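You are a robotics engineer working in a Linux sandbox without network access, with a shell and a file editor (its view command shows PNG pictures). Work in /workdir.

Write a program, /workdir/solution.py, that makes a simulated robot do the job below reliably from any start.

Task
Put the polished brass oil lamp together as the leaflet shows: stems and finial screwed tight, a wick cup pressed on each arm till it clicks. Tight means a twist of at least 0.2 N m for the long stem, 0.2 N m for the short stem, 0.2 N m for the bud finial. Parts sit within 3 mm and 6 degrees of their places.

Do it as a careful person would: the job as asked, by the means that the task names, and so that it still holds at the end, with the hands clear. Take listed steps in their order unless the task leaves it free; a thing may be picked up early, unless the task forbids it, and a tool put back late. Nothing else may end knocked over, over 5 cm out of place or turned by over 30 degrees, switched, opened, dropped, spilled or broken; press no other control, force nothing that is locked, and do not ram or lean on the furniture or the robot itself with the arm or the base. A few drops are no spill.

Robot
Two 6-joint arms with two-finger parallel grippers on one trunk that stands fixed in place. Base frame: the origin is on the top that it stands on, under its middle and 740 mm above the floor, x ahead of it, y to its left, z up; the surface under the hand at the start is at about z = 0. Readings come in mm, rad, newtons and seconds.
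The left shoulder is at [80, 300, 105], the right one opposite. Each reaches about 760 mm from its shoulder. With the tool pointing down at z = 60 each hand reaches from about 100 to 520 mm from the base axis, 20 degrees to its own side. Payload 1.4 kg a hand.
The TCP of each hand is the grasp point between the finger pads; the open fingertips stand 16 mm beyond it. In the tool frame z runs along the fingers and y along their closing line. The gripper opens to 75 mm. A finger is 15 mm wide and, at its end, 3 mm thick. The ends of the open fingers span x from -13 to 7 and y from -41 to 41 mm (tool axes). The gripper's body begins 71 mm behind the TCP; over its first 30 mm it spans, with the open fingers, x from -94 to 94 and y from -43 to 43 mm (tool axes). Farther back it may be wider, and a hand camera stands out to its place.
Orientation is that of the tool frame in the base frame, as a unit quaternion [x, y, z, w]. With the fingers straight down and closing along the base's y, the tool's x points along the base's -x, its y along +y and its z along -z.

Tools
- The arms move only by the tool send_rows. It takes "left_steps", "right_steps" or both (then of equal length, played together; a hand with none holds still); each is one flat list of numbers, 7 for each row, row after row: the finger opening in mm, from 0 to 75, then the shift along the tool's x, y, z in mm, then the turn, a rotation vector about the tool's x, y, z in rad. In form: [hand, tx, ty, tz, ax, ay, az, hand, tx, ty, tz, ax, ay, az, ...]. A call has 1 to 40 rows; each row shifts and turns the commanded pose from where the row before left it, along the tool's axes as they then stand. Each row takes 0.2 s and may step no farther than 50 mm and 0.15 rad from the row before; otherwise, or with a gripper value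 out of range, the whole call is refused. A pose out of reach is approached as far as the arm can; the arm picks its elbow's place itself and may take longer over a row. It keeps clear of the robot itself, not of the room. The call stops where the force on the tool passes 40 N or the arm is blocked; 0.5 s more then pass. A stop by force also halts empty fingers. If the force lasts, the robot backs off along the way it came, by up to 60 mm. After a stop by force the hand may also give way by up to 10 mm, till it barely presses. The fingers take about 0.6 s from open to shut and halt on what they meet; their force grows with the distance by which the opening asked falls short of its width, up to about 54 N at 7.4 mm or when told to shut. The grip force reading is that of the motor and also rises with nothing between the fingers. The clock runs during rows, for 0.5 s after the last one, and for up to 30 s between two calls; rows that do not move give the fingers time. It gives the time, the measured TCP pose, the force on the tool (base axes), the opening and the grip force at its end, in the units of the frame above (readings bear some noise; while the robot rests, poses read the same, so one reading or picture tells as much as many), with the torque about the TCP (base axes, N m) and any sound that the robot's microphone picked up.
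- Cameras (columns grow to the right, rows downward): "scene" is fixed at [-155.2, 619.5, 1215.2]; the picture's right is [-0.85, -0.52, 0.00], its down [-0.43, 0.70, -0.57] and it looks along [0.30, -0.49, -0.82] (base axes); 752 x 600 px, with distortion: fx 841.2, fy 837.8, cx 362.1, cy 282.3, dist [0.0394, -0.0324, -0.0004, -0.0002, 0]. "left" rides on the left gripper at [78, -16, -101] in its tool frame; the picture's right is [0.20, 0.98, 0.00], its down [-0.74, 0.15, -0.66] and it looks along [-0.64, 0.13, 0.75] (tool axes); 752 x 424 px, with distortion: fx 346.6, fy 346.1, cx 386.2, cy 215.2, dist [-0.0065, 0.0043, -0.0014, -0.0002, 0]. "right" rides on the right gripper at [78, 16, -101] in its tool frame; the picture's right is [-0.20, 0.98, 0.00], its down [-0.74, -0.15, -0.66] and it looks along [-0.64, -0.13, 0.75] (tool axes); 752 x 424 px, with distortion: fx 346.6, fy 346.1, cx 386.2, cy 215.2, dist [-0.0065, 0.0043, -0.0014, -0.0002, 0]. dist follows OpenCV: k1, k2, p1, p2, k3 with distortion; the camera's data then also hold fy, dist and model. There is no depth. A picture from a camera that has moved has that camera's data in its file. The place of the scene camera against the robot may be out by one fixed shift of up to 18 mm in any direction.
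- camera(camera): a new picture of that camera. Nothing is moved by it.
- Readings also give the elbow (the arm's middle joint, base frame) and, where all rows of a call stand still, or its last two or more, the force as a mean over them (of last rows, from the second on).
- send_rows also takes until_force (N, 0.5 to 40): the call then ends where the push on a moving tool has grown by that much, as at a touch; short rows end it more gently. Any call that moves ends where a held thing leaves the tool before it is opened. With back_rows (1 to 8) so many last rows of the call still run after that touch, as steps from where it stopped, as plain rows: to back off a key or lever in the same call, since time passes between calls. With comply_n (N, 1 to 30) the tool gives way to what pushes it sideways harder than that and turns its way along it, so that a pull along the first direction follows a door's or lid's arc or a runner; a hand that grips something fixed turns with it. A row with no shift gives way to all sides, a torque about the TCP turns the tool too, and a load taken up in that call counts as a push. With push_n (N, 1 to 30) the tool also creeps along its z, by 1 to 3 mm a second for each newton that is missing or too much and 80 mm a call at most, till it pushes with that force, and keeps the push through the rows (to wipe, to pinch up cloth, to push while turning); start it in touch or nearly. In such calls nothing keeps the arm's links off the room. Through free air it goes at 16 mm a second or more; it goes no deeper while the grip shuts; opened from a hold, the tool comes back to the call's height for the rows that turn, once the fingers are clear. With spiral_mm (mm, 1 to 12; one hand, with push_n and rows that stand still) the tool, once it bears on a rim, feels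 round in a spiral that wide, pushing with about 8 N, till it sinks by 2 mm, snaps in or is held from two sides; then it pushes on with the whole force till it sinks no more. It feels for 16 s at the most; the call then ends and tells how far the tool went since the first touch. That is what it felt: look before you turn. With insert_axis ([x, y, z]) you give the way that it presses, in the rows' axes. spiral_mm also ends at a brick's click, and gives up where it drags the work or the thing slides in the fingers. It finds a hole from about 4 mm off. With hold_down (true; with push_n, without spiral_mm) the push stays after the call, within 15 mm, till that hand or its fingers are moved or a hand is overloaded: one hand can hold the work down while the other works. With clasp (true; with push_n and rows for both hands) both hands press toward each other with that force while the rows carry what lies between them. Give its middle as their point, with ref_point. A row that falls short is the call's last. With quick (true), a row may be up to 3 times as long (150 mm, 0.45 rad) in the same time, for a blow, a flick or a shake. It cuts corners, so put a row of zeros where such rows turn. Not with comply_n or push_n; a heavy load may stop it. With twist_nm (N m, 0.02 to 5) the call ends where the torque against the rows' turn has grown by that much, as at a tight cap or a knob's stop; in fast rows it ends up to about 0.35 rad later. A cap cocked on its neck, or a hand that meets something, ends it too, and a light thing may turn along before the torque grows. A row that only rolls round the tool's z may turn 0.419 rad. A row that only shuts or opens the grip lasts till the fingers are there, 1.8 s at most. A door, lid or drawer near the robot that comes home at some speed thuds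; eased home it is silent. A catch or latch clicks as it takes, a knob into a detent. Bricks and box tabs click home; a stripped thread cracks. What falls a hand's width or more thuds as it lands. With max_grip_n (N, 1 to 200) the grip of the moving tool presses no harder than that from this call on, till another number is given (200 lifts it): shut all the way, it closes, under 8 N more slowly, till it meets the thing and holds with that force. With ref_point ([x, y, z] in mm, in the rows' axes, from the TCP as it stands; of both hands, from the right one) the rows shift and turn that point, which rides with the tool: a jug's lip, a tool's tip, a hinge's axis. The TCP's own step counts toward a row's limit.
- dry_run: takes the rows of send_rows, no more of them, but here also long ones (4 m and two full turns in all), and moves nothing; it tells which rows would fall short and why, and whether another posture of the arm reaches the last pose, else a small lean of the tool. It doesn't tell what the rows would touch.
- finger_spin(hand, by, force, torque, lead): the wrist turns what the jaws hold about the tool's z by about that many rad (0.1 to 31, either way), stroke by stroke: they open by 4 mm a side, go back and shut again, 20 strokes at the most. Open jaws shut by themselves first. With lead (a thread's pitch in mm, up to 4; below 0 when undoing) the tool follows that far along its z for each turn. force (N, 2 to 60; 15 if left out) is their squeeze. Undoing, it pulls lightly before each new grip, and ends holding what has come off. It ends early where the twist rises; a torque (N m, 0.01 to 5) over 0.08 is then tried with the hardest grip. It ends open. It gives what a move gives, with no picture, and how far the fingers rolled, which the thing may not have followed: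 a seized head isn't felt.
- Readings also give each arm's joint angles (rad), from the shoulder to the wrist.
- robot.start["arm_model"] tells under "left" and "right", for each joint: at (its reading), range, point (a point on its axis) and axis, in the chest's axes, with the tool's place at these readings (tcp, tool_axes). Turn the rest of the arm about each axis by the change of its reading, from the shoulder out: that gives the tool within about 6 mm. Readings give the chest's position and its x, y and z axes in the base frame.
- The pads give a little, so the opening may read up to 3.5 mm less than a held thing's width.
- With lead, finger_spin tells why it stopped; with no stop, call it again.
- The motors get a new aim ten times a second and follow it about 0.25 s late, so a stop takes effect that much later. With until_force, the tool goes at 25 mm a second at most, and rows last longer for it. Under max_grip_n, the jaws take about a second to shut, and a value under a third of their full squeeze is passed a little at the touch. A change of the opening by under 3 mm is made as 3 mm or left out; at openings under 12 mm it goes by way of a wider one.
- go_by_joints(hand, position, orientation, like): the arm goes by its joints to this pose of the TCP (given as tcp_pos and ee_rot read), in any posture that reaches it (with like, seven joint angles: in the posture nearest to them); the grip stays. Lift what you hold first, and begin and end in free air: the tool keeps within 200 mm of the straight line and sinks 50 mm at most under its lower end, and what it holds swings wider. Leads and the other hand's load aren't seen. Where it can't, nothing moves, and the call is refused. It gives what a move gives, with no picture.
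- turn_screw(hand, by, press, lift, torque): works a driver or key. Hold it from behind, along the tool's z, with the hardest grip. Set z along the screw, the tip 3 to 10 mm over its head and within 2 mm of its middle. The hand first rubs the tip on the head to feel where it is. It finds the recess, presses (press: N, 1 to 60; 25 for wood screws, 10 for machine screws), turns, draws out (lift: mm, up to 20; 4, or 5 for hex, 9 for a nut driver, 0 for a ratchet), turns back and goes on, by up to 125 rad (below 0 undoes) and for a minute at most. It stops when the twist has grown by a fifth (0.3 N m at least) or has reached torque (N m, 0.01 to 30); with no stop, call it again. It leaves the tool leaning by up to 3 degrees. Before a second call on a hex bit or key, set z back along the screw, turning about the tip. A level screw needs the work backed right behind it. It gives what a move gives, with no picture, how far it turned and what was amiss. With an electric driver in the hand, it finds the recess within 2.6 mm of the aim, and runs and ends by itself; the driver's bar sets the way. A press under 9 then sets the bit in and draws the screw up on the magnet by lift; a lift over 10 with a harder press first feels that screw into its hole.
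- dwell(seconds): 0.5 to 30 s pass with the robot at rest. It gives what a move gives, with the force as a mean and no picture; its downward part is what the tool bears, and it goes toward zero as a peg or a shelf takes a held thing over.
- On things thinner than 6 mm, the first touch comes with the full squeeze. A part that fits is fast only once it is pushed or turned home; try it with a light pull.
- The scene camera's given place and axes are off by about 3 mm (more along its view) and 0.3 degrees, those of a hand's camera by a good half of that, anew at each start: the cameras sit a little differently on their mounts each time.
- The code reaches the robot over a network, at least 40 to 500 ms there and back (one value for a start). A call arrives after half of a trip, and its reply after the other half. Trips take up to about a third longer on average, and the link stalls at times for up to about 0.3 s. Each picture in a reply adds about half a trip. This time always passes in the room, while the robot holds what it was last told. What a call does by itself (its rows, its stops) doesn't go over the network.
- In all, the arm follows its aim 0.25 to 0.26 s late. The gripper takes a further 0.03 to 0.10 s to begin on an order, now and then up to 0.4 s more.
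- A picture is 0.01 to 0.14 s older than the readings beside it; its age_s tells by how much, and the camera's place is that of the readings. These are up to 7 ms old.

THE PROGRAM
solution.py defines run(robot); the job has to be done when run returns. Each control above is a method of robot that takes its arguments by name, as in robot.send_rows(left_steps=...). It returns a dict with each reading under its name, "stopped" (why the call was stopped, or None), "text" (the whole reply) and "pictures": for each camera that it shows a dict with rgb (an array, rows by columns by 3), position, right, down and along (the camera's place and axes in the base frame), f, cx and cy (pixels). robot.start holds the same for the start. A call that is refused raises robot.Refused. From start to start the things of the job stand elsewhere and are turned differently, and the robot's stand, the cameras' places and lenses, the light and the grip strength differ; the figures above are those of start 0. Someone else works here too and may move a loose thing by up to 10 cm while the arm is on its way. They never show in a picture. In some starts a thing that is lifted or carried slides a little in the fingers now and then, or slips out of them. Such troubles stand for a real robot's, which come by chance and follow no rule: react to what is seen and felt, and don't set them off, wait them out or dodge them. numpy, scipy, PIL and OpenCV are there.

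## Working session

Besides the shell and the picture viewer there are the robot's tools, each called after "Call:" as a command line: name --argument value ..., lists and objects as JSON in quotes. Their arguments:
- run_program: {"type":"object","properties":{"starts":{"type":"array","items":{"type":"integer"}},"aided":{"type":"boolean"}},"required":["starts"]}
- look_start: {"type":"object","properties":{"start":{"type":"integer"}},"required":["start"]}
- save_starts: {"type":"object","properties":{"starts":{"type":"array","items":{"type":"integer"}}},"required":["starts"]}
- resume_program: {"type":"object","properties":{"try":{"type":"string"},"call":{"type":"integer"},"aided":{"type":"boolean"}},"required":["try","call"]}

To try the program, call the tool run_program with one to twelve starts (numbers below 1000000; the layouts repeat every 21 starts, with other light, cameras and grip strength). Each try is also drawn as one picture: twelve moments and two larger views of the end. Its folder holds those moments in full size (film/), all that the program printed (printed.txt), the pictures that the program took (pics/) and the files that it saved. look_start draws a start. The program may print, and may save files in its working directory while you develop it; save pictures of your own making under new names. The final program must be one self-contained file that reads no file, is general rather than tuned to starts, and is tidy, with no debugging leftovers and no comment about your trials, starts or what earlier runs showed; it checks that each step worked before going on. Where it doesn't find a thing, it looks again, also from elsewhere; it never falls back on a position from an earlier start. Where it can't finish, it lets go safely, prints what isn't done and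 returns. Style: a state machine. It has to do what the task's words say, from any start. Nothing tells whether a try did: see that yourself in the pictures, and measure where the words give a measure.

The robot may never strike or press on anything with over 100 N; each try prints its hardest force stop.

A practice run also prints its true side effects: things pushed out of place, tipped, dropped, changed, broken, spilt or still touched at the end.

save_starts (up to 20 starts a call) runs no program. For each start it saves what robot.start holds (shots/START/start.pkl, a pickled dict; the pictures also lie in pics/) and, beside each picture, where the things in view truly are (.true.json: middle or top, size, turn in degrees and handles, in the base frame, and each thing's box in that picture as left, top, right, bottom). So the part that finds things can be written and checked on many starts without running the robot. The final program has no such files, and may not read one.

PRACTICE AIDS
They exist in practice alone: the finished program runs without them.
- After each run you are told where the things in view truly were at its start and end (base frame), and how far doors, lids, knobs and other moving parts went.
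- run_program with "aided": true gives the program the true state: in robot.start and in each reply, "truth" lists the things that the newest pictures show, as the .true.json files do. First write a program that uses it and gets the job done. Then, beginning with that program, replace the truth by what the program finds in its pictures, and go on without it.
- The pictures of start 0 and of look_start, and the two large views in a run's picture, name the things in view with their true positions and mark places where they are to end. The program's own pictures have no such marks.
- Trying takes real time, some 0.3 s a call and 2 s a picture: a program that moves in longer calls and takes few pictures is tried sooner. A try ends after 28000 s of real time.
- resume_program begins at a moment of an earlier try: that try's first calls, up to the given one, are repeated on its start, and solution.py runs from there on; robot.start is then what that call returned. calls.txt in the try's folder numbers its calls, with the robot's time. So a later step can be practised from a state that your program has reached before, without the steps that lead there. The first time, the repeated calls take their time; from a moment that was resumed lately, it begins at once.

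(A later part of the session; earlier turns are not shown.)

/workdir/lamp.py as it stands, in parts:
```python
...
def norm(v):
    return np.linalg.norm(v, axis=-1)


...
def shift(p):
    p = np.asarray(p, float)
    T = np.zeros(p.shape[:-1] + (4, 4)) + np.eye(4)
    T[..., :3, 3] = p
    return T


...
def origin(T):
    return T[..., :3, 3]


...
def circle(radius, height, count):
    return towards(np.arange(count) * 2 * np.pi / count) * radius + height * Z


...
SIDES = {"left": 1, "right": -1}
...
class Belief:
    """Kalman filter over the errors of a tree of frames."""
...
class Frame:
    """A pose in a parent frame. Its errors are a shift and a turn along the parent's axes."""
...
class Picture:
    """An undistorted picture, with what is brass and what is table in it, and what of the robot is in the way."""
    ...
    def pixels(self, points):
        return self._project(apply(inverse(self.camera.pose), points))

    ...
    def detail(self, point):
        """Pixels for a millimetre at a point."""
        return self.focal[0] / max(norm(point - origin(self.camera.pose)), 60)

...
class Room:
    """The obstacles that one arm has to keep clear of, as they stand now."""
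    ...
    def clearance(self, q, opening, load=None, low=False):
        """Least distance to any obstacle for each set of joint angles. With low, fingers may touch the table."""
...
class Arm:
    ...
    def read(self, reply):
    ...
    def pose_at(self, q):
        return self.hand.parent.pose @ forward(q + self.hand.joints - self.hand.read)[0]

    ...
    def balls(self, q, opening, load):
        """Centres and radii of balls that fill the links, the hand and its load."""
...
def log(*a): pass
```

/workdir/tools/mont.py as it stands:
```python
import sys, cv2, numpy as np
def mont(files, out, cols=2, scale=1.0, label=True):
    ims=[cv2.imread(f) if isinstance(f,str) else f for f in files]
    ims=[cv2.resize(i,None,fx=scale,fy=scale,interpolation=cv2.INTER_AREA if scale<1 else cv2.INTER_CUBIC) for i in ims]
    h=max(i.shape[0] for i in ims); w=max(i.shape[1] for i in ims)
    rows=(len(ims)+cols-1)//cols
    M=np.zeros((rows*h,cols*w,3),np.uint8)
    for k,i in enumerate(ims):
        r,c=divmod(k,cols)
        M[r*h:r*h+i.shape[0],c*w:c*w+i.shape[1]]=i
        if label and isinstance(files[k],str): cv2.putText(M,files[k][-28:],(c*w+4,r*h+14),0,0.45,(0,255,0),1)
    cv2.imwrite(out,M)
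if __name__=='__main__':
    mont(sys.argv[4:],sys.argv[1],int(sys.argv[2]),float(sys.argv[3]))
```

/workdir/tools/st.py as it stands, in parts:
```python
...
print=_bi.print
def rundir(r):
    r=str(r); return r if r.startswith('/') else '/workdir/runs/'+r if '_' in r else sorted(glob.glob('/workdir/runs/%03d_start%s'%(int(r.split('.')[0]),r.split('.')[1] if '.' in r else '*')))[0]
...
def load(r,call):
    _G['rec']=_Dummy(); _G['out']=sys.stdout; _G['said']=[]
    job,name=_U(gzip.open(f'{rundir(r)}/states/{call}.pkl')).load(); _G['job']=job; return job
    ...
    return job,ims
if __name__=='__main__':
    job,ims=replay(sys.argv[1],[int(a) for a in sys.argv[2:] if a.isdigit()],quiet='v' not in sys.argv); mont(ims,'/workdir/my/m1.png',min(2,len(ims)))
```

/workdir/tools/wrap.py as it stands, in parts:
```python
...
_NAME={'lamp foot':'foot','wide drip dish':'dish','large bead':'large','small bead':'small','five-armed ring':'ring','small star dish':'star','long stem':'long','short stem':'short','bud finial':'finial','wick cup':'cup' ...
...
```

Call:
run_program --starts '[0,1,3,4]' --aided true

```text
start 0: the program ran to its end; ended at 1708 s after 932 calls; force stops 0; side effects: lp bud is still touched; picture: runs/025_start0/film.png
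truly, at the start (base frame, mm): lamp foot middle [322.0, 39.0, 46.0], turned -5.0 degrees; wide drip dish middle [280.0, 282.0, 10.0], turned -4.0 degrees; large bead middle [391.0, 246.0, 14.0], turned 72.0 degrees; five-armed ring middle [468.0, -250.0, 12.0], turned -15.0 degrees; small bead middle [521.0, 40.0, 10.0], turned 86.0 degrees; small star dish middle [494.0, 138.0, 11.0], turned 105.0 degrees; long stem middle [86.0, 106.0, 14.0], turned -46.0 degrees; short stem middle [291.0, -87.0, 13.0], turned -163.0 degrees; bud finial middle [456.0, -431.0, 13.0], turned -61.0 degrees; wick cup middle [321.0, -250.0, 11.0], turned 125.0 degrees; wick cup middle [146.0, -51.0, 11.0], turned 23.0 degrees; wick cup middle [225.0, -223.0, 11.0], turned -63.0 degrees; wick cup middle [366.0, -472.0, 11.0], turned 112.0 degrees; wick cup middle [299.0, -389.0, 11.0], turned 164.0 degrees; leaflet middle [689.0, -51.0, 133.0], turned -88.0 degrees
truly, at the end (base frame, mm): lamp foot middle [272.0, 39.0, 46.0], turned -21.0 degrees; wide drip dish middle [272.0, 39.0, 44.0], turned -98.0 degrees; large bead middle [273.0, 40.0, 68.0], turned -52.0 degrees; five-armed ring middle [269.0, 34.0, 144.0], turned -26.0 degrees; small bead middle [272.0, 40.0, 166.0], turned 75.0 degrees; small star dish middle [273.0, 39.0, 225.0], turned 138.0 degrees; long stem middle [272.0, 39.0, 133.0], turned 138.0 degrees; short stem middle [272.0, 39.0, 210.0], turned 133.0 degrees; bud finial middle [273.0, 40.0, 277.0], turned -105.0 degrees; wick cup middle [321.0, -250.0, 11.0], turned 125.0 degrees; wick cup middle [146.0, -51.0, 11.0], turned 23.0 degrees; wick cup middle [225.0, -223.0, 11.0], turned -63.0 degrees; wick cup middle [366.0, -472.0, 11.0], turned 112.0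 degrees; wick cup middle [299.0, -389.0, 11.0], turned 164.0 degrees
573 fit: the bud finial does not go on
658 fit: the bud finial does not go on
742 fit: the bud finial does not go on
821 fit: the bud finial does not go on
858 start_thread: the thread of the bud finial did not take
932 fit: the bud finial does not go on
left 6 calls 932 cpu 63 wall 2428

start 1: the program ran to its end; ended at 1729 s after 1040 calls; force stops 0; side effects: none; picture: runs/025_start1/film.png
truly, at the start (base frame, mm): lamp foot middle [344.0, 129.0, 46.0], turned 51.0 degrees; wide drip dish middle [180.0, 504.0, 10.0], turned 9.0 degrees; large bead middle [188.0, 175.0, 14.0], turned -21.0 degrees; five-armed ring middle [427.0, -101.0, 12.0], turned 77.0 degrees; small bead middle [591.0, 453.0, 10.0], turned 58.0 degrees; small star dish middle [491.0, 359.0, 11.0], turned -112.0 degrees; long stem middle [271.0, 313.0, 14.0], turned 1.0 degrees; short stem middle [382.0, 424.0, 13.0], turned 75.0 degrees; bud finial middle [396.0, -274.0, 13.0], turned 66.0 degrees; wick cup middle [535.0, 174.0, 11.0], turned 78.0 degrees; wick cup middle [85.0, 96.0, 11.0], turned 14.0 degrees; wick cup middle [302.0, -70.0, 11.0], turned 1.0 degrees; wick cup middle [161.0, 57.0, 11.0], turned -149.0 degrees; wick cup middle [523.0, 52.0, 11.0], turned 44.0 degrees; leaflet middle [684.0, 200.0, 133.0], turned -90.0 degrees
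truly, at the end (base frame, mm): lamp foot middle [386.0, -5.0, 71.0], turned 25.0 degrees; wide drip dish middle [385.0, -4.0, 71.0], turned -152.0 degrees; large bead middle [395.0, -26.0, 70.0], turned -160.0 degrees; five-armed ring middle [427.0, -94.0, 59.0], turned 19.0 degrees; small bead middle [430.0, -117.0, 63.0], turned 24.0 degrees; small star dish middle [454.0, -173.0, 57.0], turned -177.0 degrees; long stem middle [419.0, -87.0, 65.0], turned 16.0 degrees; short stem middle [448.0, -158.0, 59.0], turned 16.0 degrees; bud finial middle [470.0, -213.0, 54.0], turned -155.0 degrees; wick cup middle [535.0, 174.0, 11.0], turned 78.0 degrees; wick cup middle [85.0, 96.0, 11.0], turned 14.0 degrees; wick cup middle [298.0, -203.0, 11.0], turned -20.0 degrees; wick cup middle [161.0, 57.0, 11.0], turned -149.0 degrees; wick cup middle [523.0, 52.0, 11.0], turned 44.0 degrees
602 start_thread: the thread of the bud finial did not take
1036 choose: row 1 (row 1: joint 4 at its end (1 is at the shoulder); short by 6.0 mm and 0.035 rad)
1037 recover: row 1 (row 1: joint 4 at its end (1 is at the shoulder); short by 6.0 mm and 0.017 rad)
1038 recover: row 1 (row 1: joint 4 at its end (1 is at the shoulder); short by 6.0 mm and 0.017 rad)
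1039 recover: row 1 (row 1: joint 4 at its end (1 is at the shoulder); short by 5.0 mm and 0.017 rad)
1040 recover: row 1 (row 1: joint 4 at its end (1 is at the shoulder); short by 6.0 mm and 0.017 rad)
left 6 calls 1040 cpu 71 wall 1725

start 3: the program ran to its end; ended at 2100 s after 1381 calls; force stops 6, the hardest at 48 N; side effects: none; picture: runs/025_start3/film.png
truly, at the start (base frame, mm): lamp foot middle [379.0, 219.0, 46.0], turned 177.0 degrees; wide drip dish middle [132.0, 494.0, 10.0], turned 88.0 degrees; large bead middle [242.0, 375.0, 14.0], turned 75.0 degrees; five-armed ring middle [454.0, -9.0, 12.0], turned 100.0 degrees; small bead middle [368.0, 357.0, 10.0], turned 23.0 degrees; small star dish middle [302.0, 520.0, 11.0], turned 119.0 degrees; long stem middle [493.0, 383.0, 14.0], turned -122.0 degrees; short stem middle [529.0, 519.0, 13.0], turned 161.0 degrees; bud finial middle [184.0, -150.0, 13.0], turned -123.0 degrees; wick cup middle [296.0, -21.0, 11.0], turned 5.0 degrees; wick cup middle [404.0, -186.0, 11.0], turned -117.0 degrees; wick cup middle [492.0, -279.0, 11.0], turned -76.0 degrees; wick cup middle [364.0, -249.0, 11.0], turned -15.0 degrees; leaflet middle [662.0, 242.0, 133.0], turned -93.0 degrees
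truly, at the end (base frame, mm): lamp foot middle [200.0, -254.0, 72.0], turned 16.0 degrees; wide drip dish middle [200.0, -254.0, 71.0], turned -168.0 degrees; large bead middle [195.0, -231.0, 69.0], turned 6.0 degrees; five-armed ring middle [180.0, -156.0, 71.0], turned 11.0 degrees; small bead middle [175.0, -135.0, 62.0], turned -169.0 degrees; small star dish middle [164.0, -75.0, 56.0], turned 19.0 degrees; long stem middle [182.0, -167.0, 64.0], turned 13.0 degrees; short stem middle [167.0, -92.0, 58.0], turned 12.0 degrees; bud finial middle [155.0, -34.0, 54.0], turned 13.0 degrees; wick cup middle [153.0, 180.0, 11.0], turned -94.0 degrees; wick cup middle [339.0, -226.0, 11.0], turned 126.0 degrees; wick cup middle [382.0, -388.0, 11.0], turned -12.0 degrees
594 pick: stopped in row 6 (right hand): the force on the tool passed its limit at 48 N (the readings are from after the stop); the commanded pose is now the measured one
607 pick: stopped in row 6 (right hand): the force on the tool passed its limit at 46 N (the readings are from after the stop); the commanded pose is now the measured one
706 fit: the bud finial does not go on
888 fit: the bud finial does not go on
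1380 choose: row 1 (row 1: joint 4 at its end (1 is at the shoulder); short by 5.0 mm and 0.035 rad)
1381 recover: row 1 (row 1: joint 4 at its end (1 is at the shoulder); short by 6.0 mm and 0.017 rad)
left 6 calls 1381 cpu 109 wall 2938

start 4: the program ran to its end; ended at 376 s after 223 calls; force stops 0; side effects: none; picture: runs/025_start4/film.png
truly, at the start (base frame, mm): lamp foot middle [502.0, 339.0, 46.0], turned 136.0 degrees; wide drip dish middle [480.0, 593.0, 10.0], turned 132.0 degrees; large bead middle [455.0, 84.0, 14.0], turned 147.0 degrees; five-armed ring middle [266.0, -256.0, 12.0], turned -129.0 degrees; small bead middle [643.0, 359.0, 10.0], turned 120.0 degrees; small star dish middle [696.0, 503.0, 11.0], turned -104.0 degrees; long stem middle [683.0, 244.0, 14.0], turned -118.0 degrees; short stem middle [319.0, 303.0, 13.0], turned 48.0 degrees; bud finial middle [417.0, 157.0, 13.0], turned -153.0 degrees; wick cup middle [95.0, 104.0, 11.0], turned -145.0 degrees; wick cup middle [196.0, 8.0, 11.0], turned 3.0 degrees; wick cup middle [317.0, 103.0, 11.0], turned -133.0 degrees; wick cup middle [298.0, 180.0, 11.0], turned -10.0 degrees; leaflet middle [624.0, -57.0, 133.0], turned -135.0 degrees
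truly, at the end (base frame, mm): lamp foot middle [268.0, 2.0, 46.0], turned 141.0 degrees; wide drip dish middle [268.0, 2.0, 44.0], turned 60.0 degrees; large bead middle [267.0, 3.0, 68.0], turned 135.0 degrees; five-armed ring middle [266.0, -256.0, 12.0], turned -129.0 degrees; small bead middle [643.0, 359.0, 10.0], turned 120.0 degrees; small star dish middle [696.0, 503.0, 11.0], turned -104.0 degrees; long stem middle [683.0, 244.0, 14.0], turned -118.0 degrees; short stem middle [319.0, 303.0, 13.0], turned 48.0 degrees; bud finial middle [367.0, 453.0, 13.0], turned 124.0 degrees; wick cup middle [95.0, 104.0, 11.0], turned -145.0 degrees; wick cup middle [164.0, -128.0, 11.0], turned -1.0 degrees; wick cup middle [15.0, 119.0, 11.0], turned -64.0 degrees; wick cup middle [267.0, 452.0, 11.0], turned -40.0 degrees; wick cup middle [215.0, 202.0, 11.0], turned 10.0 degrees; leaflet middle [624.0, -57.0, 133.0], turned -135.0 degrees
218 pick: the long stem cannot be gripped where it lies
219 pick: the long stem cannot be gripped where it lies
220 pick: the long stem cannot be gripped where it lies
221 pick: the long stem cannot be gripped where it lies
222 pick: the long stem cannot be gripped where it lies
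223 pick: the long stem cannot be gripped where it lies
left 11 calls 223 cpu 29 wall 343
```

```bash
cd /workdir && cat > tools/tr <<'E'
#!/bin/bash
# tr RUN.START FROM TO [f]  (f keeps the foot column)
d=$(printf "/workdir/runs/%03d_start%s" ${1%.*} ${1#*.})
awk -v a=${2:-0} -v b=${3:-99999} '$1>=a && $1<=b' $d/trace.txt | if [ "$4" = f ]; then cat; else sed 's/ | foot.*//'; fi | sed 's/; the commanded pose is now the measured one//; s/  */ /g; s/\[ /[/g; s/ cpu=.*//' | cut -c1-170
E
chmod +x tools/tr; tools/tr 25.0 150 575 | grep -v "look\|align"; tools/tr 25.0 480 530
```

```text
 150 STATE screw long t=308.0
 151 stroke 10.19 -109.81 55.00
 157 stroke False 119.42 [11. -2. 1.] [-0.1 0.2 2.7] [0. 0.7 -0.7] foot:-19 long:-22
 165 stroke False 119.36 [13. -4. 5.] [-0.1 0.3 2.3] [0.4 0.6 -1.1] foot:-19 long:-143
 173 stroke False 119.44 [3. -19. 4.] [-0.1 0.3 1.9] [0.3 -0.2 -1.5] foot:-19 long:104
 182 stroke False 119.31 [9. 0. 6.] [-0.1 0.3 1.5] [0.6 0.7 -1.2] foot:-19 long:-15
 191 stroke False 119.77 [-14. -18. 7.] [-0.1 0.3 1.1] [0.3 0.6 -0. ] foot:-19 long:-135
 200 stroke False 119.32 [-4. 18. 1.] [-0.1 0.3 0.7] [-0.8 -0.4 -1.4] foot:-19 long:106
 208 stroke False 119.32 [-5. -9. 6.] [-0.1 0.3 0.2] [0.2 0.2 -1. ] foot:-19 long:-11
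 217 stroke False 119.64 [-14. -18. 6.] [-0.1 0.3 -0.2] [-0.7 -0.4 -0.7] foot:-19 long:-132
 226 REPLY stopped in row 14 (left hand): the torque grew by the amount asked None
 226 stroke True 77.62 [0. 9. -17.] [-0. 0.3 -0.6] [1.1 0.8 0.3] foot:-21 long:149
 234 REPLY stopped in row 3 (left hand): the torque grew by the amount asked None
 234 stroke True 5.93 [-13. -3. -10.] [-0. 0.3 -0.9] [2.4 0.8 0. ] foot:-21 long:148
 241 STATE check long t=
 243 check long True [-0. 0.2 -1. ]
 243 STATE choose t=
 243 STATE pick ring t=
 243 grasp ring [471.7 -245. 12.1] right 35 0.26 True
 257 STATE fit ring t=
 257 fit cost 1.92
 270 enter [-0.4 0.8 -11.2]
 270 STATE lower ring t=527.3
 274 lowered [-0.2 0.4 -1.1]
 277 STATE check ring t=537.8
 279 check ring True [-0.2 0.3 -0.8]
 279 STATE choose t=
 279 STATE pick small t=
 279 grasp small [522.7 39.7 9.8] left 35 0.31 True
 294 STATE fit small t=
 294 fit cost 2.23
 314 enter [1. -0.6 -8.6]
 314 STATE lower small t=591.6
 315 lowered [-0. 0.1 -1.3]
 318 STATE check small t=598.3
 320 check small True [0.2 -0.3 -1.8]
 320 STATE choose t=
 320 STATE pick short t=
 320 grasp short [292.5 -87.5 13.3] left 55 4.76 True
 334 STATE fit short t=
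 334 fit cost 3.39
 351 enter [0.5 -0.7 -5.5]
 351 STATE start_thread short t=655.7
 354 started [0.2 -0.6 2.6]
 356 STATE screw short t=662.4
 357 stroke 10.54 -109.46 55.00
 363 stroke False 119.75 [10. -4. 1.] [0.1 -0.1 2.7] [0.1 0.6 -0.9] foot:-21 ring:-18 long:148 short:-38
 372 stroke False 119.84 [6. -13. -1.] [0.2 -0.2 2.2] [0.4 -0. -1.7] foot:-21 ring:-18 long:148 short:-158
 380 stroke False 119.76 [4. -4. 4.] [0.3 -0.2 1.8] [0. -0.9 -0.6] foot:-21 ring:-18 long:148 short:81
 388 stroke False 119.47 [14. -3. 2.] [0.3 -0.3 1.4] [0.2 0.4 0.1] foot:-21 ring:-18 long:148 short:-38
 396 stroke False 119.22 [13. -5. 2.] [0.3 -0.3 0.9] [0.2 0.5 0.2] foot:-21 ring:-18 long:148 short:-157
 404 stroke False 119.19 [-1. 4. 8.] [0.3 -0.3 0.5] [-0.1 -0.2 1.5] foot:-21 ring:-18 long:148 short:83
 412 stroke False 119.22 [-2. 7. 6.] [0.3 -0.3 0.1] [-0.2 0.7 0.1] foot:-21 ring:-18 long:148 short:-37
 420 stroke False 119.14 [2. 3. 0.] [0.3 -0.3 -0.3] [-0.2 0.6 -0.2] foot:-21 ring:-18 long:148 short:-155
 428 REPLY stopped in row 14 (left hand): the torque grew by the amount asked None
 428 stroke True 83.99 [4. -10. 0.] [0.3 -0.3 -0.8] [-0.4 1.1 0.5] foot:-21 ring:-28 long:138 short:118
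 436 REPLY stopped in row 2 (left hand): the torque grew by the amount asked None
 436 stroke True 1.48 [14. -5. 2.] [0.3 -0.4 -1.1] [1. 0. -0.] foot:-21 ring:-29 long:137 short:117
 443 STATE check short t=
 445 check short True [0.3 -0.4 -1.1]
 445 STATE choose t=
 445 STATE pick star t=
 445 grasp star [495.1 136.5 10.6] right 45 0.83 True
 460 STATE fit star t=
 460 fit cost 1.96
 478 enter [-0.1 0.6 -10.6]
 478 STATE lower star t=882.2
 482 lowered [0. 0.4 -0.6]
 485 STATE check star t=891.1
 487 check star True [-0.1 -0.4 -1.1]
 487 STATE choose t=
 487 STATE pick finial t=
 487 grasp finial [457.8 -431.8 13.2] right 85 2.10 True
 504 STATE fit finial t=
 504 fit cost 2.64
 517 enter [-0.4 2.5 -0.9]
 518 enter [0.1 0.8 -1.7]
 519 enter [-0.2 1.1 -2.5]
 540 enter [-0.6 1.4 5. ]
 541 enter [-0.1 1. 4.9]
 542 enter [-0.1 1.1 4.7]
 561 enter [-0.8 0.3 -2.2]
 562 enter [-0.6 0.3 -2.5]
 563 enter [-1.2 0.6 -3. ]
 570 enter [-0.9 0.9 -2.3]
 571 enter [-0.4 0.4 -2.6]
 572 enter [-0.9 0.9 -2.7]
 573 PRINT fit: the bud finial does not go on
 573 STATE recover finial t=1044.2
 574 STATE put_down finial t=1045.3
 574 put down [404.7 -100.1 14.6] 2.21
 480 look l n=6 | star 0.68/0.6 err [1. -0.3 -0.7] tilt 1/1
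 481 look r n=2 | star 0.55/0.7 err [1. -0.3 -0.5] tilt 1/1
 482 lowered [0. 0.4 -0.6]
 485 STATE check star t=891.1
 486 look l n=6 | star 0.69/0.8 err [1.6 -0.9 -1. ] tilt 0/0
 487 look r n=1 | star 0.71/0.7 err [1.8 -1. -1. ] tilt 0/0
 487 check star True [-0.1 -0.4 -1.1]
 487 STATE choose t=
 487 STATE pick finial t=
 487 grasp finial [457.8 -431.8 13.2] right 85 2.10 True
 492 look r n=3 | finial 1.00/1.0 err [1.4 -0.7 0.1] tilt 93/93
 494 look r n=3 | finial 0.98/1.0 err [1.4 -0.7 0.2] tilt 93/93
 499 look r n=2 | finial 0.95/1.0 err [1.3 -0.6 0.2] tilt 93/93
 504 look r n=3 | finial 0.87/0.6 err [1.6 -0.8 -0.5] tilt 93/93
 504 STATE fit finial t=
 504 fit cost 2.64
 508 look l n=7 | finial 0.78/0.6 err [0.9 -0.1 -0.1] tilt 2/4
 509 look l n=7 | finial 0.86/0.6 err [1. 0.1 -0.2] tilt 4/4
 510 look r n=1 | finial 0.70/0.6 err [1. 0.3 -0.4] tilt 4/4
 510 align [1.4 -2.9 13.4] 4.17
 515 look l n=7 | finial 0.91/0.6 err [0.9 -0.1 0.3] tilt 0/0
 516 look r n=2 | finial 0.62/0.4 err [0.9 -0.1 0.3] tilt 1/0
 516 align [-0.1 0.2 -1. ] 0.55
 517 enter [-0.4 2.5 -0.9]
 518 enter [0.1 0.8 -1.7]
 519 enter [-0.2 1.1 -2.5]
 521 look l n=7 | finial 0.92/0.6 err [1.3 0. -0.6] tilt 0/1
 522 look r n=0 | finial 0.28/0.4 err [1.3 0. -0.6] tilt 0/1
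 522 align [0.7 1.4 0.1] 0.43
 530 look l n=6 | finial 0.19/0.6 err [3.1 1.4 6.9] tilt 0/0
```

```bash
cd /workdir && cat >> tools/st.py <<'E'
E
python - <<'E'
s=open('/workdir/tools/st.py').read()
s=s.replace("if __name__=='__main__':",'''def calls(r,a,b,*names):
    "raw readings and truth of a range of calls"
    for n,k,d in pickle.load(open(rundir(r)+'/log.pkl','rb')):
        if a<=d['n']<=b and n=='send_rows':
            s='left' if 'left_steps' in k else 'right'; q=np.array(d[s+'_joint angles'])[[0,1,3,4,5,6]]-(0,0,0,0,np.pi/2,0); q[[0,4,5]]*=-SIDES[s]
            T=[t for t in d.get('truth',[]) if _NAME.get(t['name']) in names and (t['name']!='wick cup' or norm(np.array(t['centre'])-d[s+'_tcp_pos'])<70)]
            print(d['n'],s[0],len(k[s+'_steps'])//7,' '.join(f'{v:.2f}' for v in q),'F',*[round(v) for v in d[s+'_contact_force']],'w',d[s+'_gripper_width'],*[f"{_NAME[t['name']]} {t['centre'][0]:.0f},{t['centre'][1]:.0f},{t['foot_top_z'][0]:.0f} y{t['yaw']:.0f} t{t['tilt']}" for t in T])
if __name__=='__main__':''')
open('/workdir/tools/st.py','w').write(s)
E
tools/py <<'E'
calls('25.0',511,545,'finial','foot')
E
python tools/st.py 25.0 515 516 521 522 530 531
```

```text
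511 r 4 0.77 -0.37 2.33 -0.41 -0.63 -0.06 F 1 0 -1 w 26.8 foot 273,38,0 y-21 t0 finial 273,37,252 y-98 t1
512 r 1 0.77 -0.36 2.33 -0.40 -0.63 -0.05 F 0 0 -1 w 26.8 foot 273,38,0 y-21 t0 finial 272,37,251 y-98 t0
513 r 1 0.77 -0.36 2.32 -0.40 -0.64 -0.05 F -2 -1 -4 w 26.8 foot 273,38,0 y-21 t0 finial 273,38,250 y-98 t0
514 r 1 0.78 -0.36 2.32 -0.40 -0.64 -0.05 F 0 -1 -4 w 26.8 foot 273,38,0 y-21 t0 finial 273,39,250 y-98 t0
517 r 8 0.78 -0.35 2.37 -0.48 -0.63 -0.05 F 1 -2 1 w 26.8 foot 273,38,0 y-21 t0 finial 272,40,244 y-98 t1
518 r 24 0.78 -0.35 2.37 -0.48 -0.64 -0.05 F -1 -2 -1 w 26.8 foot 272,39,0 y-21 t0 finial 272,39,243 y-95 t0
519 r 24 0.78 -0.35 2.37 -0.48 -0.64 -0.05 F -1 -3 -1 w 26.8 foot 272,39,0 y-21 t0 finial 272,39,243 y-95 t0
520 r 2 0.78 -0.35 2.31 -0.36 -0.64 -0.07 F -1 0 -4 w 26.8 foot 272,39,0 y-21 t0 finial 272,39,244 y-96 t0
523 r 3 0.78 -0.35 2.31 -0.35 -0.64 -0.08 F 0 0 -2 w 26.8 foot 272,39,0 y-21 t0 finial 272,39,245 y-96 t0
524 r 1 0.78 -0.35 2.31 -0.35 -0.64 -0.08 F 2 0 -1 w 26.8 foot 272,39,0 y-21 t0 finial 272,39,245 y-96 t0
525 r 1 0.78 -0.36 2.31 -0.35 -0.63 -0.08 F 1 2 -3 w 26.8 foot 272,39,0 y-21 t0 finial 272,39,245 y-96 t0
526 r 1 0.78 -0.36 2.31 -0.35 -0.63 -0.08 F 2 2 -2 w 26.8 foot 272,39,0 y-21 t0 finial 272,39,245 y-96 t0
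527 r 1 0.78 -0.36 2.31 -0.34 -0.63 -0.08 F 2 5 -2 w 26.8 foot 272,39,0 y-21 t0 finial 272,39,245 y-96 t0
528 r 1 0.78 -0.36 2.31 -0.34 -0.63 -0.08 F 2 4 -1 w 26.8 foot 272,39,0 y-21 t0 finial 272,39,245 y-96 t0
529 r 1 0.78 -0.36 2.31 -0.34 -0.62 -0.08 F 1 2 -2 w 26.8 foot 272,39,0 y-21 t0 finial 271,38,246 y-96 t0
532 r 1 0.78 -0.37 2.31 -0.33 -0.63 -0.08 F 0 1 -1 w 26.8 foot 272,39,0 y-21 t0 finial 269,37,245 y-96 t0
533 r 1 0.78 -0.37 2.31 -0.33 -0.64 -0.08 F -2 0 -3 w 26.8 foot 272,39,0 y-21 t0 finial 270,36,245 y-96 t0
534 r 1 0.77 -0.36 2.31 -0.34 -0.64 -0.08 F 0 0 -1 w 26.8 foot 272,39,0 y-21 t0 finial 270,37,245 y-96 t0
535 r 1 0.77 -0.36 2.31 -0.35 -0.64 -0.08 F -1 0 -2 w 27.0 foot 272,39,0 y-21 t0 finial 272,39,243 y-104 t0
536 r 1 0.77 -0.36 2.31 -0.35 -0.64 -0.08 F 0 2 -2 w 27.0 foot 272,39,0 y-21 t0 finial 272,39,243 y-104 t0
537 r 1 0.78 -0.36 2.31 -0.35 -0.63 -0.08 F 2 2 -1 w 27.0 foot 272,39,0 y-21 t0 finial 272,39,243 y-104 t0
540 r 8 0.78 -0.36 2.34 -0.42 -0.64 -0.06 F 1 -2 3 w 26.8 foot 272,39,0 y-21 t0 finial 272,39,243 y-103 t0
541 r 24 0.78 -0.36 2.35 -0.43 -0.63 -0.06 F 0 1 2 w 26.8 foot 272,39,0 y-21 t0 finial 272,39,243 y-104 t0
542 r 24 0.77 -0.36 2.35 -0.43 -0.64 -0.06 F 0 1 0 w 26.8 foot 272,39,0 y-21 t0 finial 272,39,243 y-103 t0
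543 r 2 0.78 -0.36 2.29 -0.31 -0.63 -0.09 F 0 4 -6 w 26.8 foot 272,39,0 y-21 t0 finial 272,39,243 y-103 t0
```

View /workdir/my/m1.png

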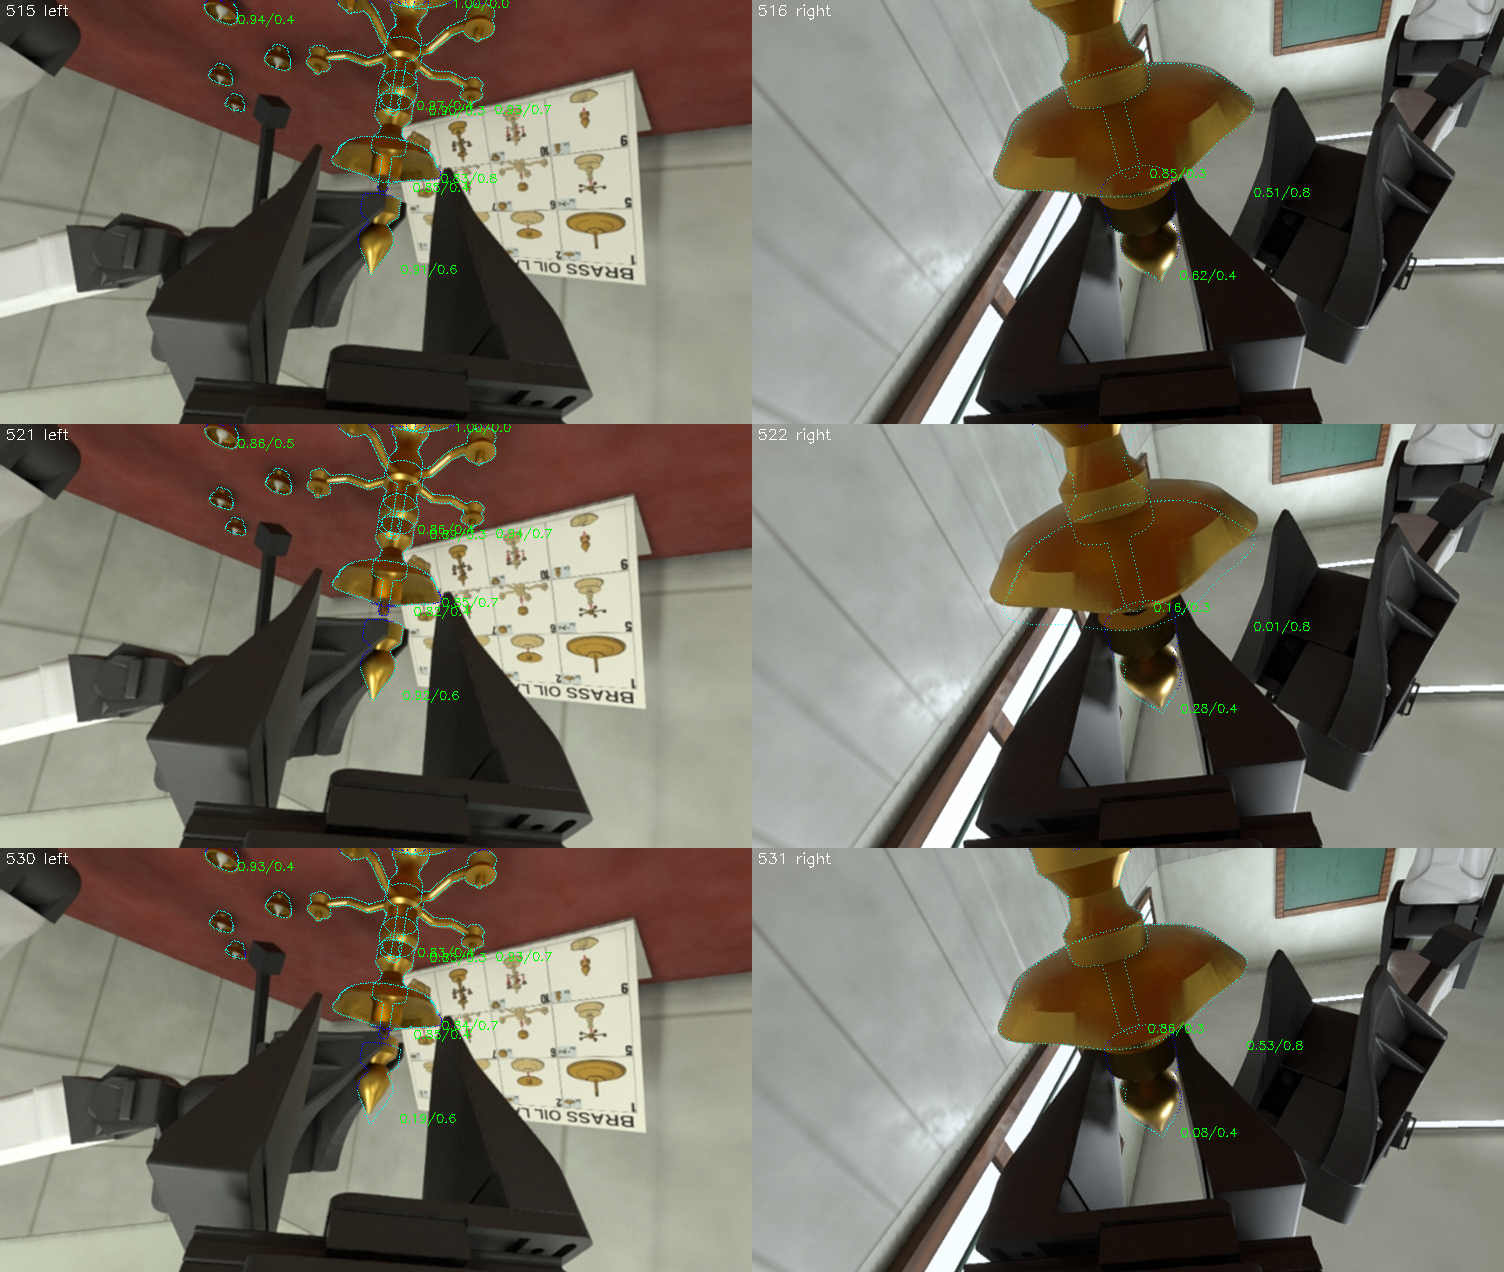

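```bash
cd /workdir && tools/tr 25.1 565 612; tools/py <<'E'
calls('25.1',590,608,'finial','foot')
E
tools/tr 25.3 575 612;  tools/py <<'E'
calls('25.3',588,596,'finial','foot')
E
```

```text
 567 look r n=2 | finial 0.96/0.6 err [-4.9 3. -0.2] tilt 93/94
 567 STATE fit finial t=
 567 fit cost 2.82
 571 look l n=9 | finial 0.91/0.6 err [-5. 3.3 -0.4] tilt 2/2
 572 look l n=9 | finial 0.94/0.6 err [-4.9 3.4 -0.5] tilt 3/2
 573 look r n=2 | finial 0.63/0.6 err [-5. 3.5 -0.5] tilt 3/2
 573 align [-1.4 -0.2 15. ] 2.52
 579 look l n=9 | finial 0.94/0.6 err [-3.8 2.5 -0.2] tilt 0/1
 580 look r n=3 | finial 0.78/0.6 err [-4.4 3. -0.1] tilt 0/1
 580 align [-0.9 0. 0.4] 0.09
 583 look l n=9 | finial 0.96/0.6 err [-4.5 3.2 0.1] tilt 0/1
 584 look r n=3 | finial 0.71/0.6 err [-4.5 3.2 0. ] tilt 0/1
 584 align [0.1 0.3 0.5] 0.28
 585 enter [-0.7 0.9 -2.6]
 586 enter [0.1 0.6 -1.9]
 587 enter [-0. 0.6 -2.9]
 589 look l n=9 | finial 0.96/0.6 err [-3.5 2.7 -0.1] tilt 1/0
 590 look r n=3 | finial 0.68/0.5 err [-4. 3.1 -0.8] tilt 1/0
 590 align [-0.1 -0.3 -8.3] 1.13
 595 look l n=9 | finial 0.96/0.6 err [-5.4 4.4 0. ] tilt 0/1
 596 look r n=3 | finial 0.70/0.6 err [-5.1 4.1 0.2] tilt 0/1
 596 align [0.5 -0.4 0.7] 0.17
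 597 enter [-0.6 0.6 -2.7]
 598 enter [-0.5 0.6 -3.6]
 598 STATE start_thread finial t=962.0
 600 look l n=9 | finial 0.86/0.2 err [-4.9 3.9 0.5] tilt 1/0
 601 look r n=2 | finial 0.93/0.5 err [-4.2 3.1 0.2] tilt 1/0
 601 started [0.4 0.4 6.9]
 602 PRINT start_thread: the thread of the bud finial did not take
 602 STATE recover finial t=968.5
 603 STATE put_down finial t=969.5
 603 put down [440. -173.1 14.6] 2.25
 607 look r n=1 leads=1 | finial 0.10/0.7 err [-9.6 7.3 -0.4] tilt 89/94
591 r 2 0.69 -0.34 2.05 0.24 -0.67 -0.28 F -1 -1 -3 w 26.7 foot 279,9,0 y46 t0 finial 281,8,252 y-101 t1
592 r 1 0.69 -0.34 2.05 0.24 -0.66 -0.28 F 1 0 -2 w 26.7 foot 279,9,0 y46 t0 finial 281,9,252 y-101 t1
593 r 1 0.69 -0.34 2.05 0.24 -0.66 -0.28 F 1 0 -2 w 26.7 foot 279,9,0 y46 t0 finial 280,9,253 y-101 t1
594 r 1 0.69 -0.34 2.05 0.24 -0.67 -0.28 F 0 0 -2 w 26.7 foot 279,9,0 y46 t0 finial 280,8,252 y-101 t1
597 r 8 0.69 -0.35 2.10 0.19 -0.67 -0.27 F 2 -2 2 w 26.7 foot 279,9,0 y46 t0 finial 279,9,243 y-101 t0
598 r 24 0.69 -0.35 2.11 0.17 -0.66 -0.26 F 2 -1 1 w 26.7 foot 279,9,0 y46 t0 finial 279,9,243 y-101 t0
599 r 8 1.24 -0.31 2.07 0.22 0.76 0.27 F 2 -2 -3 w 26.7 foot 279,9,0 y46 t0 finial 279,9,243 y-156 t0
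602 r 12 0.70 -0.31 2.01 0.33 -0.63 -0.30 F -3 2 -9 w 26.7 foot 279,9,0 y46 t0 finial 279,9,243 y-101 t0
603 r 1 0.71 -0.32 2.01 0.33 -0.63 -0.30 F 2 2 0 w 26.7 foot 279,9,0 y46 t0 finial 279,9,243 y-101 t0
604 l 18 0.44 -0.63 1.84 1.15 -0.00 0.00 F 0 0 0 w 46.0 foot 279,9,0 y46 t0 finial 279,9,243 y-101 t0
605 r 11 0.43 -0.24 1.86 0.53 -0.57 0.15 F -3 2 -4 w 27.0 foot 292,-9,-1 y49 t21 finial 353,-63,249 y-134 t21
606 r 28 0.03 0.46 1.59 1.11 -0.30 1.48 F -2 -6 2 w 28.3 foot 370,-14,-37 y22 t94 finial 440,-226,38 y-95 t94
608 r 1 0.03 0.48 1.57 1.13 -0.31 1.50 F -9 -11 5 w 28.5 foot 370,-14,-37 y22 t94 finial 440,-226,38 y-78 t94
 575 look l n=3 | star 0.66/0.7 err [4.5 -0.5 -0.9] tilt 1/1
 576 lowered [1. -1.7 2.2]
 579 STATE check star t=865.6
 580 look r n=6 | star 0.78/0.7 err [4.1 -0.1 -0.9] tilt 0/0
 581 look l n=2 | star 0.91/0.3 err [4.3 0.3 -0.8] tilt 0/0
 581 check star True [-0.1 0.2 -0.9]
 581 STATE choose t=
 581 STATE pick finial t=
 581 indirect 5.45 []
 581 grasp finial [189.4 -149.8 13.3] right -75 3.75 False
 585 look r n=6 | finial 0.99/0.9 err [5.4 0.1 0.3] tilt 93/93
 593 look r n=6 | finial 1.00/0.9 err [5.4 0.1 0.3] tilt 93/93
 594 REPLY stopped in row 6 (right hand): the force on the tool passed its limit at 48 N (the readings are from after the stop) None
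 594 PRINT pick: stopped in row 6 (right hand): the force on the tool passed its limit at 48 N (the readings are from after the stop)
 594 STATE recover finial t=882.1
 596 STATE choose finial t=884.3
 596 STATE pick finial t=884.3
 596 indirect 5.42 []
 596 grasp finial [189.4 -149.9 13.3] right -75 3.71 False
 598 look r n=7 | finial 0.98/0.9 err [5.4 0. 0.3] tilt 93/93
 606 look r n=6 | finial 0.98/0.9 err [5.4 0. 0.3] tilt 93/93
 607 REPLY stopped in row 6 (right hand): the force on the tool passed its limit at 46 N (the readings are from after the stop) None
 607 PRINT pick: stopped in row 6 (right hand): the force on the tool passed its limit at 46 N (the readings are from after the stop)
 607 STATE recover finial t=894.5
 609 STATE choose finial t=896.7
 609 STATE pick finial t=896.7
 609 indirect 5.40 []
 609 grasp finial [189.4 -150. 13.3] right -75 3.69 False
 611 look r n=7 | finial 0.99/1.0 err [5.4 -0. 0.3] tilt 93/93
588 r 1 0.91 -0.33 2.37 0.74 -0.03 -0.19 F -3 -3 8 w 49.1 foot 258,-1,0 y135 t0 finial 184,-150,-2 y-123 t93
589 r 1 0.91 -0.32 2.37 0.74 -0.03 -0.20 F -5 -5 12 w 49.1 foot 258,-1,0 y135 t0 finial 184,-150,-2 y-123 t93
590 r 1 0.91 -0.32 2.37 0.74 -0.03 -0.19 F -4 -6 12 w 49.3 foot 258,-1,0 y135 t0 finial 184,-150,-2 y-123 t93
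591 r 1 0.91 -0.31 2.37 0.74 -0.03 -0.19 F -6 -6 12 w 49.3 foot 258,-1,0 y135 t0 finial 184,-150,-2 y-123 t93
592 r 1 0.91 -0.31 2.37 0.74 -0.02 -0.19 F -7 -6 10 w 49.3 foot 258,-1,0 y135 t0 finial 184,-150,-2 y-123 t93
594 r 6 0.91 -0.34 2.40 0.70 -0.05 -0.20 F -2 -3 2 w 49.0 foot 258,-1,0 y135 t0 finial 184,-150,-2 y-123 t93
595 r 1 0.91 -0.34 2.40 0.70 -0.04 -0.20 F -2 -3 4 w 49.0 foot 258,-1,0 y135 t0 finial 184,-150,-2 y-123 t93
596 r 4 0.91 -0.36 2.26 0.86 -0.03 -0.20 F 1 -1 -2 w 49.0 foot 258,-1,0 y135 t0 finial 184,-150,-2 y-123 t93
```

```bash
cd /workdir && tools/py <<'E'
J=load('25.3',594); a=J.arms[1]; W=J.world
q=np.array([0.91,-0.32,2.37,0.74,-0.03,-0.2]); c,r=a.balls(q,49,None)
b=origin(a.hand.parent.pose); print(b, origin(a.pose_at(q)))
for i in range(-4,0): print(c[i]-b,norm((c[i]-b)[:2]),r[i])
print(Room(a,[J.part],alone=True).clearance(q[None],49,None,True))
for p in W.parts: print(p.kind.name,p.centre,round((norm(c-p.centre)-r).min()-p.kind.radius))
calls('25.3',583,588,'finial')
ims=[]
for n,s in ((4,'left'),(3,'left'),(2,'right'),(20,'right'),(20,'left'),(10,'right')):
    S=pickle.load(open(f'/workdir/shots/{n}/start.pkl','rb')); d=S['pictures']['scene']; C=shift(d['position']); C[:3,:3]=np.c_[d['right'],d['down'],d['along']]
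    pic=Picture(d,Frame(Belief(),None,C,[1]*6),[]); B=np.array([60,300*SIDES[s],0.]); u=pic.pixels(B+70*Z); z=2/pic.detail(B)*.75
    M=np.array([[z,0,200-z*u[0]],[0,z,200-z*u[1]]]); im=cv2.warpAffine((255*(pic.rgb/255)**.5).astype(np.uint8)[:,:,::-1],M,(400,400),flags=cv2.INTER_CUBIC)
    for h in (0,105,150):
        for p in pic.pixels(B+circle(58,h,36)): cv2.circle(im,tuple((M@[*p,1]).astype(int)),1,(0,255,0),-1)
    ims.append(im)
mont(ims,'/workdir/my/m2.png',3)
E
python tools/st.py 25.3 585 593; python tools/mont.py my/m1.png 1 0.8 my/m1.png my/m2.png
```

```text
[  71.8 -308.2   -0.7] [ 199.9 -128.3   51.9]
[ 54.7  86.2 126.2] 102.12718690975457 22.0
[ 72.2 106.1 142.2] 128.36456934942748 13.0
[ 86.9 124.7 150.9] 151.96759294033598 13.0
[101.6 143.2 159.6] 175.58538674145876 14.0
[4.2]
foot [262.3  -0.7  45.5] 50
dish [261.8  -0.4  45.4] 66
long [262.2  -0.9 133.4] 66
large [262.2  -0.6  67.8] 89
small [262.1  -0.8 165.7] 63
star [262.3  -0.9 225.1] 56
short [262.2  -1.1 210.3] 77
cup [154.6 178.5  10.1] 253
cup [ 292.2 -167.2   10.5] 57
ring [262.4  -0.4 143.9] 2
cup [ 409.9 -183.5   10.5] 167
cup [ 370.5 -246.5   10.6] 154
cup [ 498.4 -275.8   10.5] 274
finial [ 189.4 -149.9   13.3] 27
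583 l 6 0.44 -0.64 1.83 1.15 0.00 -0.00 F 1 0 1 w 45.8
584 r 9 0.92 -0.32 2.33 0.80 -0.03 -0.19 F 0 -1 2 w 75.0
586 r 2 0.92 -0.32 2.35 0.76 -0.02 -0.18 F -1 -2 6 w 49.0 finial 184,-150,-2 y-123 t93
587 r 1 0.91 -0.32 2.36 0.74 -0.02 -0.19 F -4 -3 6 w 49.1 finial 184,-150,-2 y-123 t93
588 r 1 0.91 -0.33 2.37 0.74 -0.03 -0.19 F -3 -3 8 w 49.1 finial 184,-150,-2 y-123 t93
```

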